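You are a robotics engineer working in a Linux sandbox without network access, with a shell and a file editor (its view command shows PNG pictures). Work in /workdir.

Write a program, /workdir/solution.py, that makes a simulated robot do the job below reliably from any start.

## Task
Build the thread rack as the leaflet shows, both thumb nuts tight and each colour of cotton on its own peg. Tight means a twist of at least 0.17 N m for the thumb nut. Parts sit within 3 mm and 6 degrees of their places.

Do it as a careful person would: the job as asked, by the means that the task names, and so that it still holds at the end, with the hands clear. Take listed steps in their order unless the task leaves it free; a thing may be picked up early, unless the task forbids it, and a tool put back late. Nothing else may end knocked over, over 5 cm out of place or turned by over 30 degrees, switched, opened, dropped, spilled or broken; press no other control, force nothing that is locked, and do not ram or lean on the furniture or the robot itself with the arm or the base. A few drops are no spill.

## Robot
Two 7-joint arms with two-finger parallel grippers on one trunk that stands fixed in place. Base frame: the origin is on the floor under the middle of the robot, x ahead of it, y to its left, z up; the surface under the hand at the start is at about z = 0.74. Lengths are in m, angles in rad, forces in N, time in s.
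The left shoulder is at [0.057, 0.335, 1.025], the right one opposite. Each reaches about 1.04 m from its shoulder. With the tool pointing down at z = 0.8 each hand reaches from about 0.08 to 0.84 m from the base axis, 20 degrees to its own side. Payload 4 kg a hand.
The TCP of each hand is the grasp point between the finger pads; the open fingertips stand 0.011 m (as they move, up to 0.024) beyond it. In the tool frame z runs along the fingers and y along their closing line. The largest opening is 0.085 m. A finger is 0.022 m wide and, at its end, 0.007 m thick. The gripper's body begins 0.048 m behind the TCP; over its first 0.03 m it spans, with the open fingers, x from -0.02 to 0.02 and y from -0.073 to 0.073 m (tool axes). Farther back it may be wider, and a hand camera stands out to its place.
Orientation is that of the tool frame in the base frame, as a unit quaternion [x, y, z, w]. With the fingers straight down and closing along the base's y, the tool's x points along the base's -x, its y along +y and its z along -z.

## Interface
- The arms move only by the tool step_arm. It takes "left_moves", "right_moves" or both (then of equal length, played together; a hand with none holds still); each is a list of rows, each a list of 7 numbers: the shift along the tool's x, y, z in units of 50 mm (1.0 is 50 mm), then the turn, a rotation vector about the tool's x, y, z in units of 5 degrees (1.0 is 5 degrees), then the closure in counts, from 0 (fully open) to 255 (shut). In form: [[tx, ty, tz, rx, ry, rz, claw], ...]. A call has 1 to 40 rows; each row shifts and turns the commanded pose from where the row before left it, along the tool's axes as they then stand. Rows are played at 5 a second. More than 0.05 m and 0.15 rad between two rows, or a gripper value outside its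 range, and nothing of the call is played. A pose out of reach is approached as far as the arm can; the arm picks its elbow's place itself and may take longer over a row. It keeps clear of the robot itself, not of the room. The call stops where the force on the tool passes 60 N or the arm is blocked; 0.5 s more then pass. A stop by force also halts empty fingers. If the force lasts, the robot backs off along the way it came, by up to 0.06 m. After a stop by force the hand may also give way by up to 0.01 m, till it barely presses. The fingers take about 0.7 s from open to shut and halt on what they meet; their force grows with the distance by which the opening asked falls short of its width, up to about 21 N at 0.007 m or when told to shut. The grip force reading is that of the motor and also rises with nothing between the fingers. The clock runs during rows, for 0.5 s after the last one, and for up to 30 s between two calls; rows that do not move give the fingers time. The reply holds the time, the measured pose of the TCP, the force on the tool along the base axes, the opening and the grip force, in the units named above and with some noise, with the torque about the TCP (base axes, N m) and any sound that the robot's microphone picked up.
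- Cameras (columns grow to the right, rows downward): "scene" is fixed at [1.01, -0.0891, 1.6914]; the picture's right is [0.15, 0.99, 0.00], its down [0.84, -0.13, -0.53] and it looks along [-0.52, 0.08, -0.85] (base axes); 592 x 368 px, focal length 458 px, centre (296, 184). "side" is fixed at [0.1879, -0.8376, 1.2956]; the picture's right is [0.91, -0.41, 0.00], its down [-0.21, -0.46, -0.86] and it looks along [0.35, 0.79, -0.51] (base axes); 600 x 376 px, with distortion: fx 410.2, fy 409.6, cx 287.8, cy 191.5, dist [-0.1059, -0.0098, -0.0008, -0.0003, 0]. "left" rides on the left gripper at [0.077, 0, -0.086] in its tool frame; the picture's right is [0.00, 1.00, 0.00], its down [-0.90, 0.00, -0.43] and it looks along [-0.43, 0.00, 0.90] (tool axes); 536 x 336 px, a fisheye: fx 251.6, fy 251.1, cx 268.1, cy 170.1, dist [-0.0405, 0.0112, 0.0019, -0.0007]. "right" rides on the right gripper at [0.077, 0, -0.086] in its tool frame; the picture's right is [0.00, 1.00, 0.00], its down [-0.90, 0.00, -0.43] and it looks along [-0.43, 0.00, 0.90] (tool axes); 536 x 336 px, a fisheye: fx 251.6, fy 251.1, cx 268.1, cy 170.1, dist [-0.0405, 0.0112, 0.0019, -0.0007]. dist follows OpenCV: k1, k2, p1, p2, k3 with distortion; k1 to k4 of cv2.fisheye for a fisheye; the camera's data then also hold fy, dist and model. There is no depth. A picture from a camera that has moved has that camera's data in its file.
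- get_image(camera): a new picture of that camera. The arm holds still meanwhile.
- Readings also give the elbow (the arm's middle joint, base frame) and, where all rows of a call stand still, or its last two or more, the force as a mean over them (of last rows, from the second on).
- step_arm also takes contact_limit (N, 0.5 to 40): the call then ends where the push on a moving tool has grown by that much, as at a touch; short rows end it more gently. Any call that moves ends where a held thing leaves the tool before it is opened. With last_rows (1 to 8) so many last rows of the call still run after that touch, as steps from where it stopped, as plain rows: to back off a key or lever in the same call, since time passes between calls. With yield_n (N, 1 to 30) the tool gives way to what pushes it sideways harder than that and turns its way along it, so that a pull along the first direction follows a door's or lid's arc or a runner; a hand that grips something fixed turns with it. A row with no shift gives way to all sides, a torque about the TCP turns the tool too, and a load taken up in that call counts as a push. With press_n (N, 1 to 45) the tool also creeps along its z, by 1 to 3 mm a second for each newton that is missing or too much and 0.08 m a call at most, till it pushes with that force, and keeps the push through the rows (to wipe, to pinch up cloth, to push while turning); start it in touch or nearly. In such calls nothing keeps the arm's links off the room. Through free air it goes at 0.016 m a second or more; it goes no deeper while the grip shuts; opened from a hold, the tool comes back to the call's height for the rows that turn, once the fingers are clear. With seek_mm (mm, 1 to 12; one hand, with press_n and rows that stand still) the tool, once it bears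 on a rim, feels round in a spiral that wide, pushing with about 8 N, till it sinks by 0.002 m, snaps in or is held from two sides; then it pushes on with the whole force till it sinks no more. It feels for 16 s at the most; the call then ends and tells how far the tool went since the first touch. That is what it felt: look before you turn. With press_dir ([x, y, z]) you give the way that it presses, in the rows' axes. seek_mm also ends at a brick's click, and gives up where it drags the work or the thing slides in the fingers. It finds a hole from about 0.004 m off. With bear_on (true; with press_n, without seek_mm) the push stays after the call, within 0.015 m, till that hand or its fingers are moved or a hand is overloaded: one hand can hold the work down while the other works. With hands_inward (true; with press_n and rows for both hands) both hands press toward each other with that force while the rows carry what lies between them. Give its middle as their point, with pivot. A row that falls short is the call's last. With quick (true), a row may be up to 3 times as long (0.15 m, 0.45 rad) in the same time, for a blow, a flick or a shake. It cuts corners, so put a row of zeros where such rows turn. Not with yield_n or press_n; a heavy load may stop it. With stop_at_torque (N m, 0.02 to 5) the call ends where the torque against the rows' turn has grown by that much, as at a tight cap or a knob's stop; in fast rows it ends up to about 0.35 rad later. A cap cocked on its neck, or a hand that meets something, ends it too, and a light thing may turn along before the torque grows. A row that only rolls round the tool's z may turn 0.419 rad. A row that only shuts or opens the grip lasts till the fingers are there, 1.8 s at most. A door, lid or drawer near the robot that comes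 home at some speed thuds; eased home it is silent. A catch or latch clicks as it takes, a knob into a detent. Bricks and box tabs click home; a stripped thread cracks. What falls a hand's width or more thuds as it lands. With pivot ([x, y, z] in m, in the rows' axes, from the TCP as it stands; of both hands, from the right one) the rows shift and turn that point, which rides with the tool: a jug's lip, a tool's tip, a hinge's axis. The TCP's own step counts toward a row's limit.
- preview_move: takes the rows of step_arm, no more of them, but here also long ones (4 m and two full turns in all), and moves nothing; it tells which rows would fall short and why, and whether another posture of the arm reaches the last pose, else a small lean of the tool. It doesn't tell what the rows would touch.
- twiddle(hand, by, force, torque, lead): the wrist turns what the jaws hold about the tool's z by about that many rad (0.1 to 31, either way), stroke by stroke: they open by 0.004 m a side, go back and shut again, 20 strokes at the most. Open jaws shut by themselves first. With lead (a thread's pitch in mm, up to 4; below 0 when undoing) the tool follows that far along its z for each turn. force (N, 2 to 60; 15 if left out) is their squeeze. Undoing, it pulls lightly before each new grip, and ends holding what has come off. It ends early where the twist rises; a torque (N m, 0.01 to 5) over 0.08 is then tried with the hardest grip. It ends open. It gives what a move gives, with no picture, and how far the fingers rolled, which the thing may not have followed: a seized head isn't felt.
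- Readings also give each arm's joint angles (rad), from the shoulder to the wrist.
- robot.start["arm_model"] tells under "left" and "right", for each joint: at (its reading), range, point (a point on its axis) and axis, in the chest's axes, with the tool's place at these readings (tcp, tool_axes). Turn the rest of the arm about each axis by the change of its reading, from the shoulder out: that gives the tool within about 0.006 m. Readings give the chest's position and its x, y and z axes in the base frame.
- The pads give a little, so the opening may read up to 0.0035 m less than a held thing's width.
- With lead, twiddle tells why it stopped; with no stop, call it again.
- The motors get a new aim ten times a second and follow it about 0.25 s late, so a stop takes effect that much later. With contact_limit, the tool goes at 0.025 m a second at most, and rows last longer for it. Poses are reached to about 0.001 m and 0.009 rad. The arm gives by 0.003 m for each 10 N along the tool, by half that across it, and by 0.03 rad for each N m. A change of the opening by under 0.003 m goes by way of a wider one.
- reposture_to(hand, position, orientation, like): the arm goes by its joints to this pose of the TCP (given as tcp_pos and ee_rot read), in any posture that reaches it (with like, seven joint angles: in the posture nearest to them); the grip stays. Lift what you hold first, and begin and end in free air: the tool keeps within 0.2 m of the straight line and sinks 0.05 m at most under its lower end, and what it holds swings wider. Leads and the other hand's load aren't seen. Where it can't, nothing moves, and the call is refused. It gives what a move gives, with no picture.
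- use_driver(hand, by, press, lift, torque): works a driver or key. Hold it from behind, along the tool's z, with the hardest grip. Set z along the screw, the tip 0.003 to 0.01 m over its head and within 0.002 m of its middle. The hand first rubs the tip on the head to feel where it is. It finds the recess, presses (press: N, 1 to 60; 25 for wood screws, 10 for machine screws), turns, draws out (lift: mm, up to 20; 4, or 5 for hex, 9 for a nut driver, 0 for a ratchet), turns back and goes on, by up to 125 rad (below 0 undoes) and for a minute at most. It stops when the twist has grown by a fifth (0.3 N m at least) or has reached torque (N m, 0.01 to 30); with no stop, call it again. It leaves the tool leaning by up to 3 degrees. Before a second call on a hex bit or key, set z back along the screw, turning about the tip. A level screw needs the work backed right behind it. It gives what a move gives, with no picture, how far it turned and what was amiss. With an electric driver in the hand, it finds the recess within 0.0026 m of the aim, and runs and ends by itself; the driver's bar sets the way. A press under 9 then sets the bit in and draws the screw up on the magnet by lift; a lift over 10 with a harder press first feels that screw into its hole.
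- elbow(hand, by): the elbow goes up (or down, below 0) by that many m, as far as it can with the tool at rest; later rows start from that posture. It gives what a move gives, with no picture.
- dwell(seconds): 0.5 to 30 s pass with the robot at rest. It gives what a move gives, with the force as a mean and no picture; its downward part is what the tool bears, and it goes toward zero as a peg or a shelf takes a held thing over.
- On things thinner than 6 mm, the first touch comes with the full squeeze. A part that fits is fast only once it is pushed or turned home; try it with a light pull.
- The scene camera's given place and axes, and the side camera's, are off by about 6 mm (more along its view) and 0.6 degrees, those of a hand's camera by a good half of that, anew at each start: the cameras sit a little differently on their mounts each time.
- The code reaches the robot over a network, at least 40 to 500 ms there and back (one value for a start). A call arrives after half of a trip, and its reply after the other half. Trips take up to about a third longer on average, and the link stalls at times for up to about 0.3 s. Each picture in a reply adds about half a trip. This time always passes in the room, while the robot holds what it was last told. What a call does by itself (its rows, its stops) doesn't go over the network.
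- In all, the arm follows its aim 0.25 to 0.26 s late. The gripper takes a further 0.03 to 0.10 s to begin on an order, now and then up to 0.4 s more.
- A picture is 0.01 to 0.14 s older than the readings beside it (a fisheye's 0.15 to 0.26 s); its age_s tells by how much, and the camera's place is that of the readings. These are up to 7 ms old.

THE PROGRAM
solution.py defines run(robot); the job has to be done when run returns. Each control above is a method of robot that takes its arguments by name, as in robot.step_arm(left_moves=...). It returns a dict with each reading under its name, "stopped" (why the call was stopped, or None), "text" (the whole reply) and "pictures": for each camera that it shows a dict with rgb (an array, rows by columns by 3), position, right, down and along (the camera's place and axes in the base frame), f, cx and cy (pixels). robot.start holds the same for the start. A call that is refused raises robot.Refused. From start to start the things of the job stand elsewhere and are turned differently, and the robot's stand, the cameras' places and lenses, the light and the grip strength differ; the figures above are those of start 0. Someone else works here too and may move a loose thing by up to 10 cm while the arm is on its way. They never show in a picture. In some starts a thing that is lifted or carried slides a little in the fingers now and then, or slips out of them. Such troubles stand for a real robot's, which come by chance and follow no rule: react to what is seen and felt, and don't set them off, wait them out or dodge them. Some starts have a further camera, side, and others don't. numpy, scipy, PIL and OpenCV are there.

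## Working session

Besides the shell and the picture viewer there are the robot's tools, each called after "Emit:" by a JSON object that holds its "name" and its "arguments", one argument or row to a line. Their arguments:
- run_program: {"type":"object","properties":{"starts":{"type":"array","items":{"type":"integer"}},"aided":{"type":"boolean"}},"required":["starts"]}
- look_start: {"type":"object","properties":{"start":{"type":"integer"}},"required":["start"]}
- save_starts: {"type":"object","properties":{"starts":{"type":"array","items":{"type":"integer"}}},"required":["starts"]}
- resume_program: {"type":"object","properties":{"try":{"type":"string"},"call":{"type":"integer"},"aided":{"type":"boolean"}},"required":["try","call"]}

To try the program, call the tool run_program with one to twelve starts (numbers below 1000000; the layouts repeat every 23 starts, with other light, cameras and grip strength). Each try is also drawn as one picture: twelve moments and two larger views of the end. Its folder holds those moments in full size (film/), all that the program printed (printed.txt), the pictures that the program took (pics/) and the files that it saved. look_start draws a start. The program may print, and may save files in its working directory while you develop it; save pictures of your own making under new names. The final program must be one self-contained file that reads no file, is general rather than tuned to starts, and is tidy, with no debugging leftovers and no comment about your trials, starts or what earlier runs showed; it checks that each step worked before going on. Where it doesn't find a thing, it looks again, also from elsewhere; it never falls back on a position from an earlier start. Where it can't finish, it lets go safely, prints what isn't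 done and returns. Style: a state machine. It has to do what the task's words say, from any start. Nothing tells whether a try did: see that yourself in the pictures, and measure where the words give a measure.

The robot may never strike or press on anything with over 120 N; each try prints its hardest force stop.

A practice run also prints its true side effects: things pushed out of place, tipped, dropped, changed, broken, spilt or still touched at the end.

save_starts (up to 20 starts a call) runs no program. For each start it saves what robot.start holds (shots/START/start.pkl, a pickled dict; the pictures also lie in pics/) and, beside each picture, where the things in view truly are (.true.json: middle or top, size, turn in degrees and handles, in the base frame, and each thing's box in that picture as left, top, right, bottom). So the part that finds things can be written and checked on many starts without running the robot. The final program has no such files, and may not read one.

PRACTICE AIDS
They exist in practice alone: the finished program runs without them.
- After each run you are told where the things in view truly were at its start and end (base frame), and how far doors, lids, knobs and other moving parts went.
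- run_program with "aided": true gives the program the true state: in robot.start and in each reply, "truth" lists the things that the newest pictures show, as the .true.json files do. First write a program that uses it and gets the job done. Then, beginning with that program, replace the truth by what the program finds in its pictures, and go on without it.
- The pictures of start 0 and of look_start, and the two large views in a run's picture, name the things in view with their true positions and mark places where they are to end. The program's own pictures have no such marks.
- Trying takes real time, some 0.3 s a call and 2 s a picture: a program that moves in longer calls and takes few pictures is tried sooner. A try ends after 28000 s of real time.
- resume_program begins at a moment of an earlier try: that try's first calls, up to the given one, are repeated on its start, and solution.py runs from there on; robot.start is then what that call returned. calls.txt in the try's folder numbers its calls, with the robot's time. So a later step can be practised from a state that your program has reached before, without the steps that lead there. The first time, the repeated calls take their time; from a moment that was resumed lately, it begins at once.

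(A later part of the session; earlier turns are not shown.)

View /workdir/v/a.png

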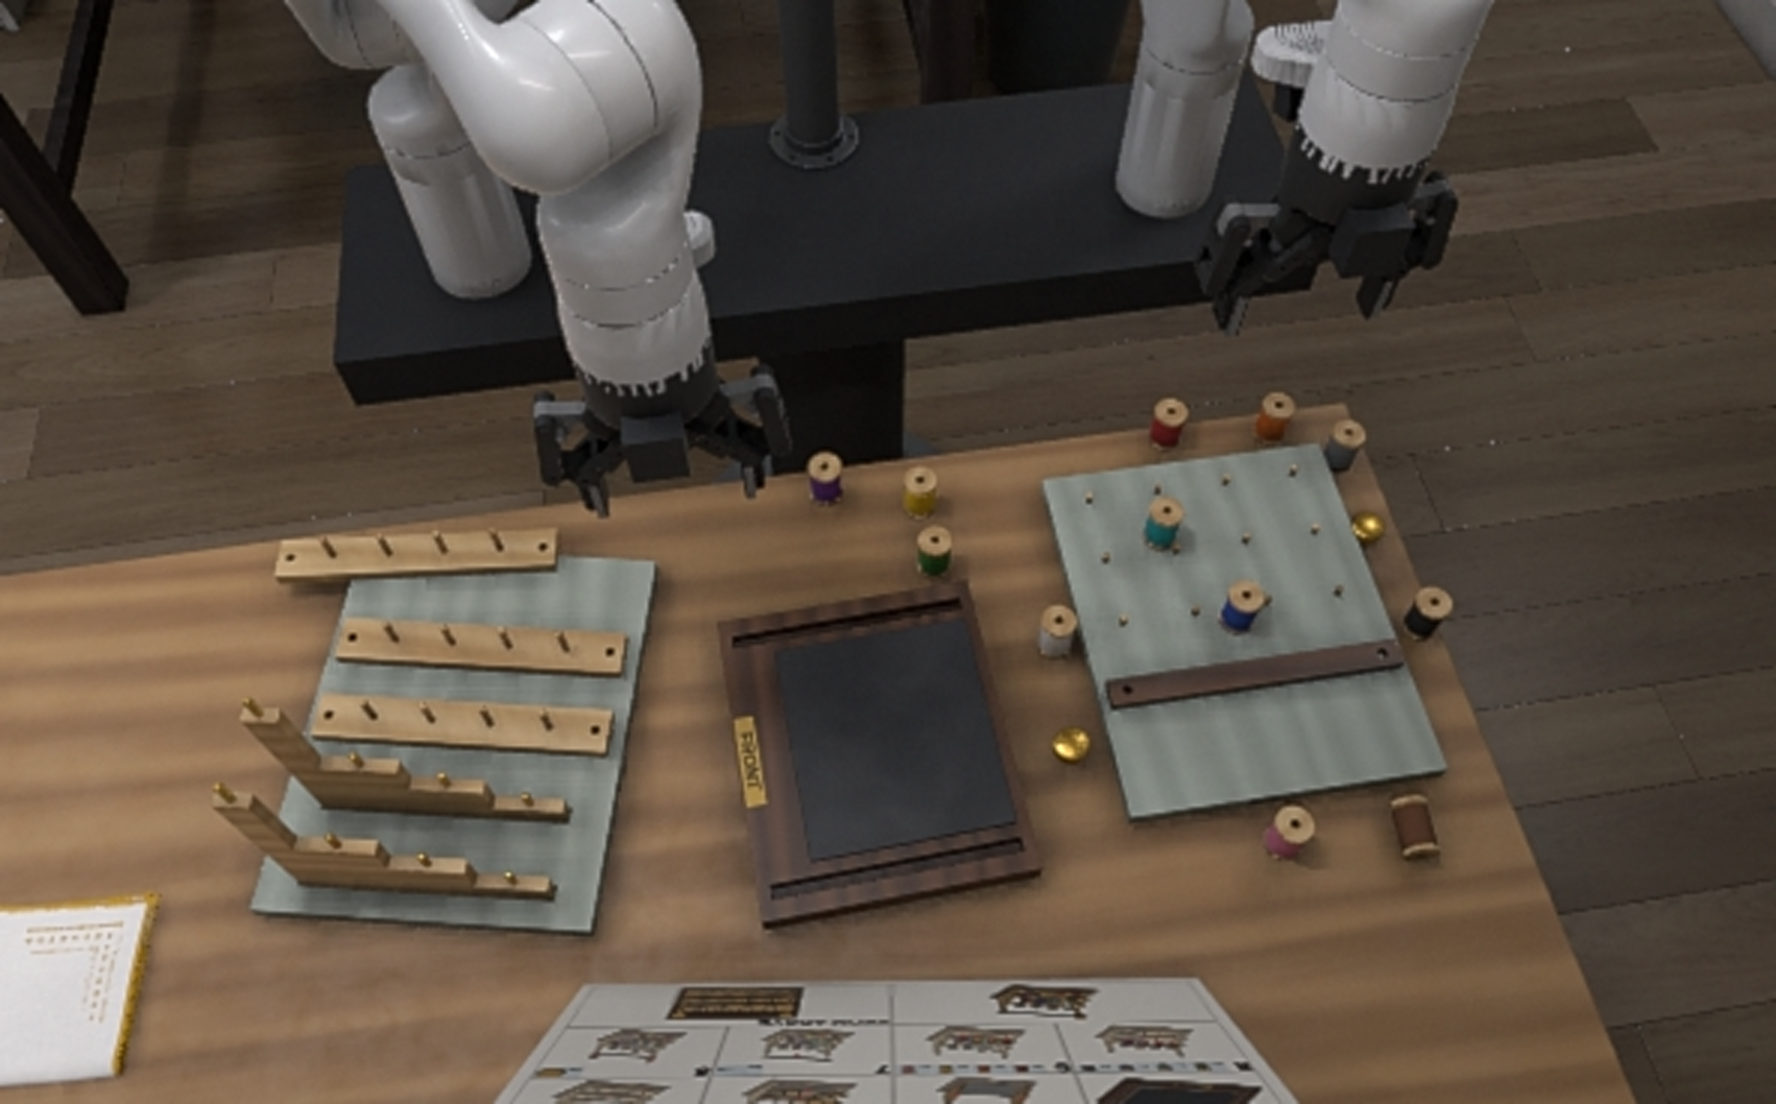

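View /workdir/v/b.png

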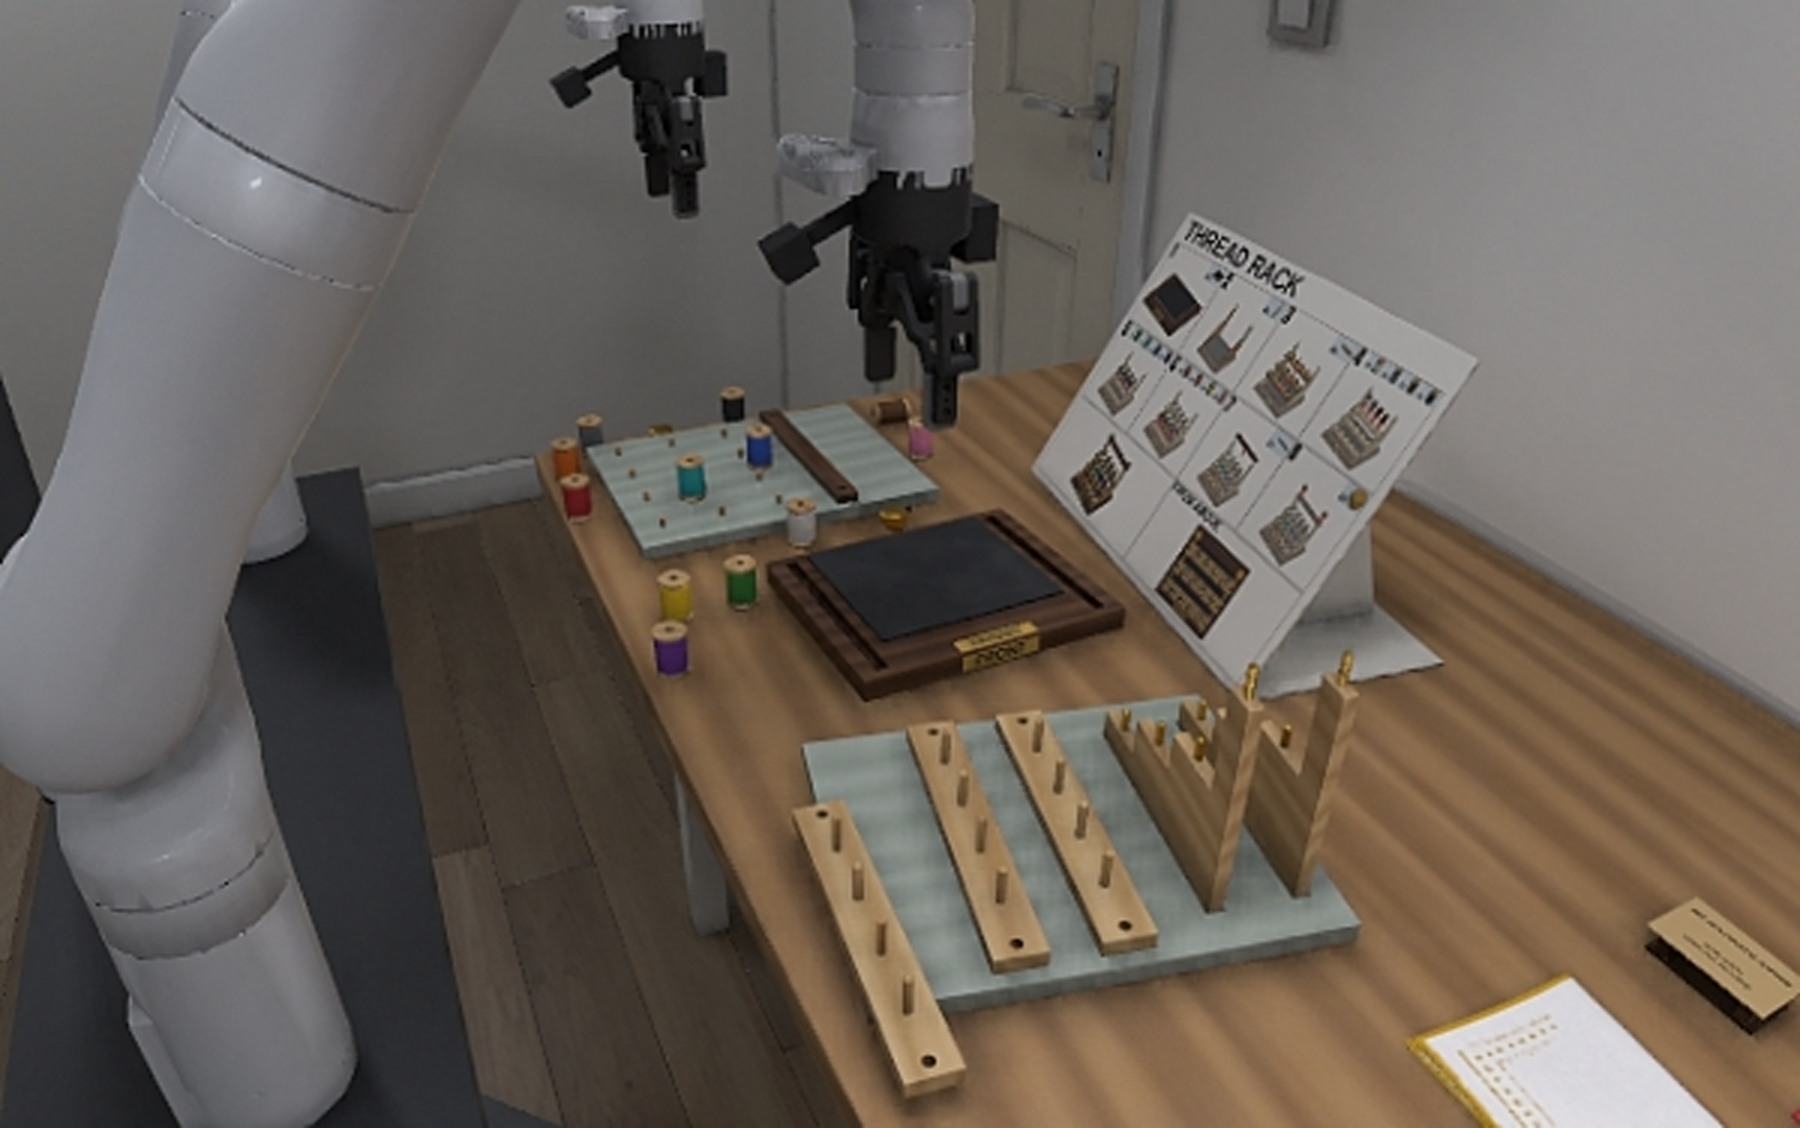

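View /workdir/v/c.png

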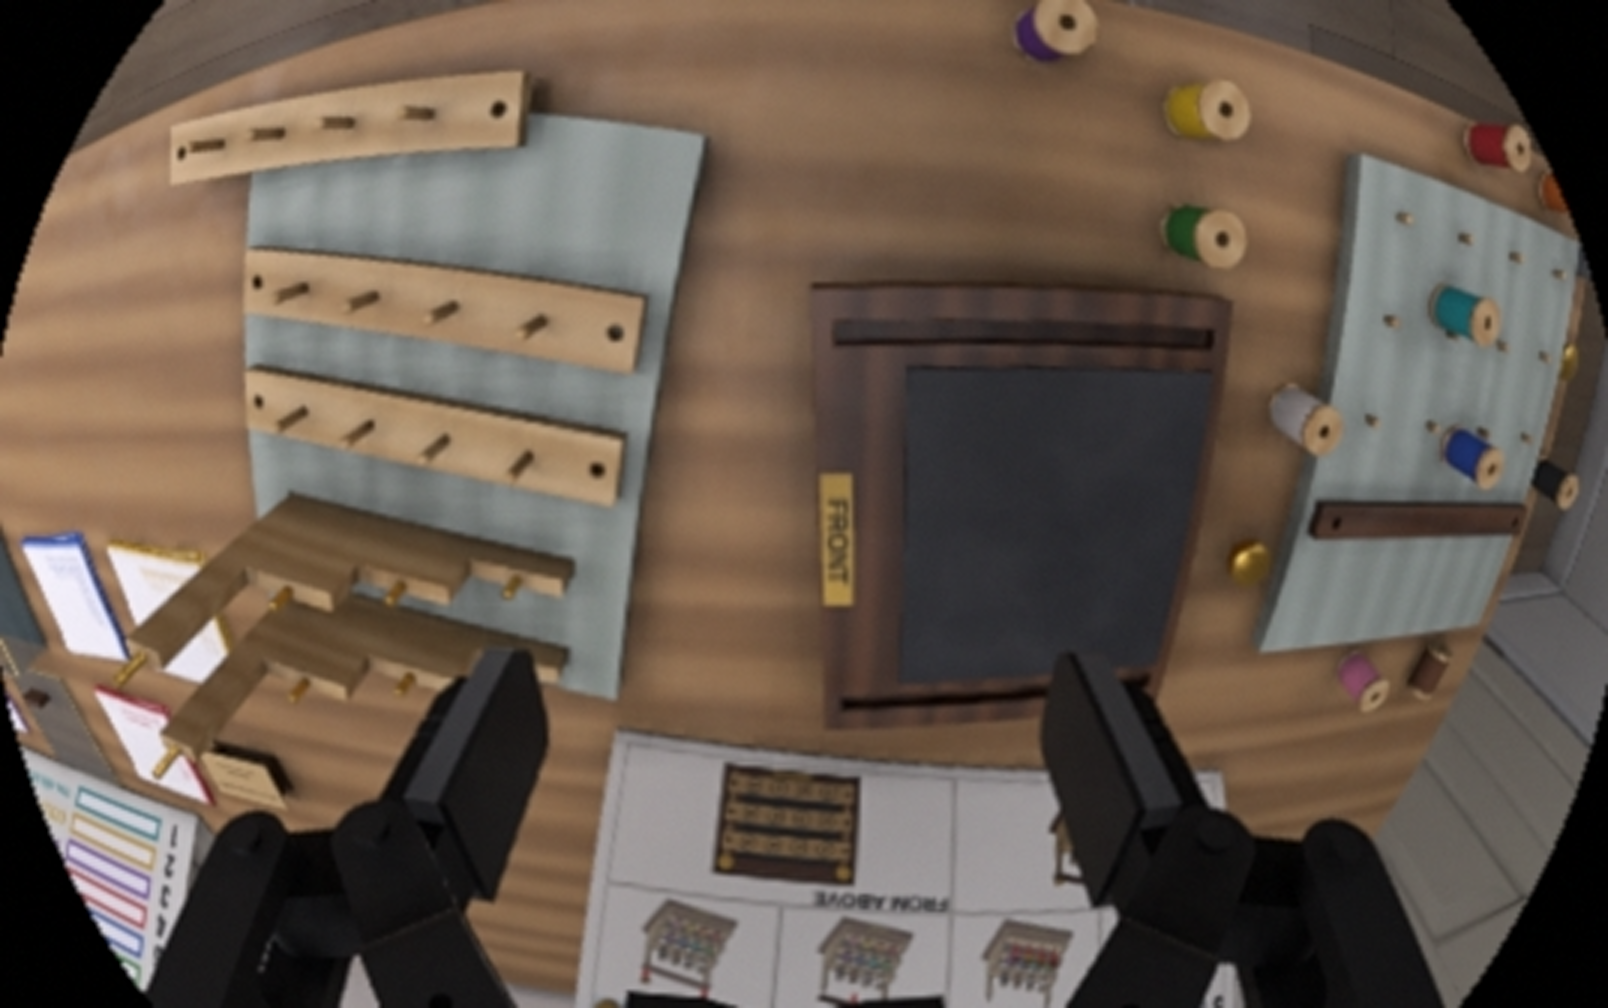

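View /workdir/v/d.png

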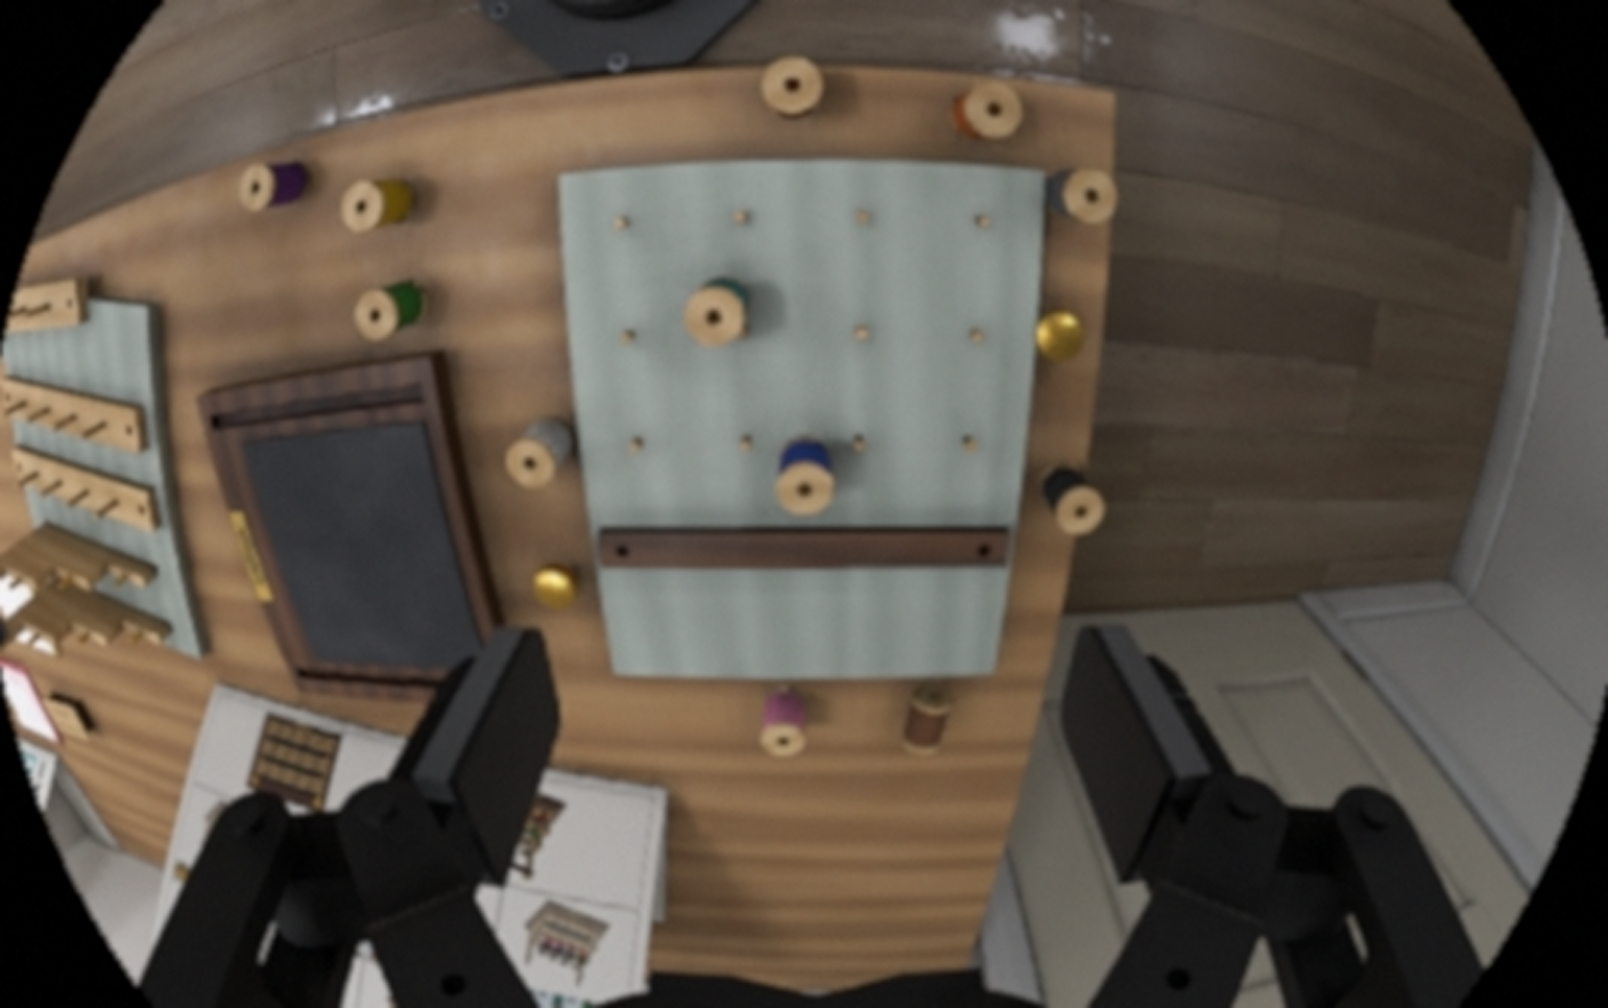

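Emit:
{"name": "save_starts", "arguments": {
  "starts": [12,13,14,15,16,17,18,19,20,21,22]
}}

```text
shots/12: start.pkl, pics/000_scene.true.json, pics/000_right.true.json, pics/000_left.true.json, pics/000_side.true.json
shots/13: start.pkl, pics/000_scene.true.json, pics/000_right.true.json, pics/000_left.true.json, pics/000_side.true.json
shots/14: start.pkl, pics/000_scene.true.json, pics/000_right.true.json, pics/000_left.true.json, pics/000_side.true.json
shots/15: start.pkl, pics/000_scene.true.json, pics/000_right.true.json, pics/000_left.true.json, pics/000_side.true.json
shots/16: start.pkl, pics/000_scene.true.json, pics/000_right.true.json, pics/000_left.true.json, pics/000_side.true.json
shots/17: start.pkl, pics/000_scene.true.json, pics/000_right.true.json, pics/000_left.true.json, pics/000_side.true.json
shots/18: start.pkl, pics/000_scene.true.json, pics/000_right.true.json, pics/000_left.true.json, pics/000_side.true.json
shots/19: start.pkl, pics/000_scene.true.json, pics/000_right.true.json, pics/000_left.true.json, pics/000_side.true.json
shots/20: start.pkl, pics/000_scene.true.json, pics/000_right.true.json, pics/000_left.true.json, pics/000_side.true.json
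shots/21: start.pkl, pics/000_scene.true.json, pics/000_right.true.json, pics/000_left.true.json, pics/000_side.true.json
shots/22: start.pkl, pics/000_scene.true.json, pics/000_right.true.json, pics/000_left.true.json, pics/000_side.true.json
```

Emit:
{"name": "look_start", "arguments": {
  "start": 1
}}

```text
time_s: 0.0
left_tcp_pos: [0.4456, 0.4039, 1.0939]
left_ee_rot: [0.0, 1.0, 0.0, 0.0]
left_force: [0.3, -1.0, -0.1]
left_torque: [-0.01, -0.03, 0.03]
left_opening: 0.0847
left_grip_force: 0.0
left_joint angles: [0.356, 0.211, 0.7, 1.508, -0.136, 1.471, -2.794]
left_elbow: [0.149, 0.2999, 1.4339]
right_tcp_pos: [0.3752, -0.0269, 0.9989]
right_ee_rot: [0.0, 1.0, 0.0, 0.0]
right_force: [0.1, 0.2, 0.7]
right_torque: [0.04, 0.03, 0.01]
right_opening: 0.0852
right_grip_force: 0.0
right_joint angles: [0.705, 0.351, -0.082, 1.583, 0.03, 1.208, 2.349]
right_elbow: [0.1738, -0.2414, 1.4203]
chest position: [-0.0, -0.0, 1.0248]
chest axes: [[1.0, 0.0, 0.0], [0.0, 1.0, 0.0], [0.0, 0.0, 1.0]]
pictures: runs/003_start1/pics/000_scene.png, runs/003_start1/pics/000_right.png, runs/003_start1/pics/000_left.png, runs/003_start1/pics/000_side.png
```

```bash
cd /workdir && python3 - <<'E'
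import cv2, numpy as np
for k,rng in enumerate([range(0,6),range(6,12),range(12,18),range(18,23)]):
    ims=[]
    for s in rng:
        im=cv2.imread(f'shots/{s}/pics/000_scene.png')
        im=cv2.resize(im,(888,552),interpolation=cv2.INTER_CUBIC)
        cv2.putText(im,str(s),(10,30),0,1,(0,255,255),2)
        ims.append(im)
    while len(ims)<6: ims.append(np.zeros_like(ims[0]))
    g=np.vstack([np.hstack(ims[i:i+2]) for i in range(0,6,2)])
    cv2.imwrite(f'v/m{k}.png',g)
E
```

```text
(no output)
```

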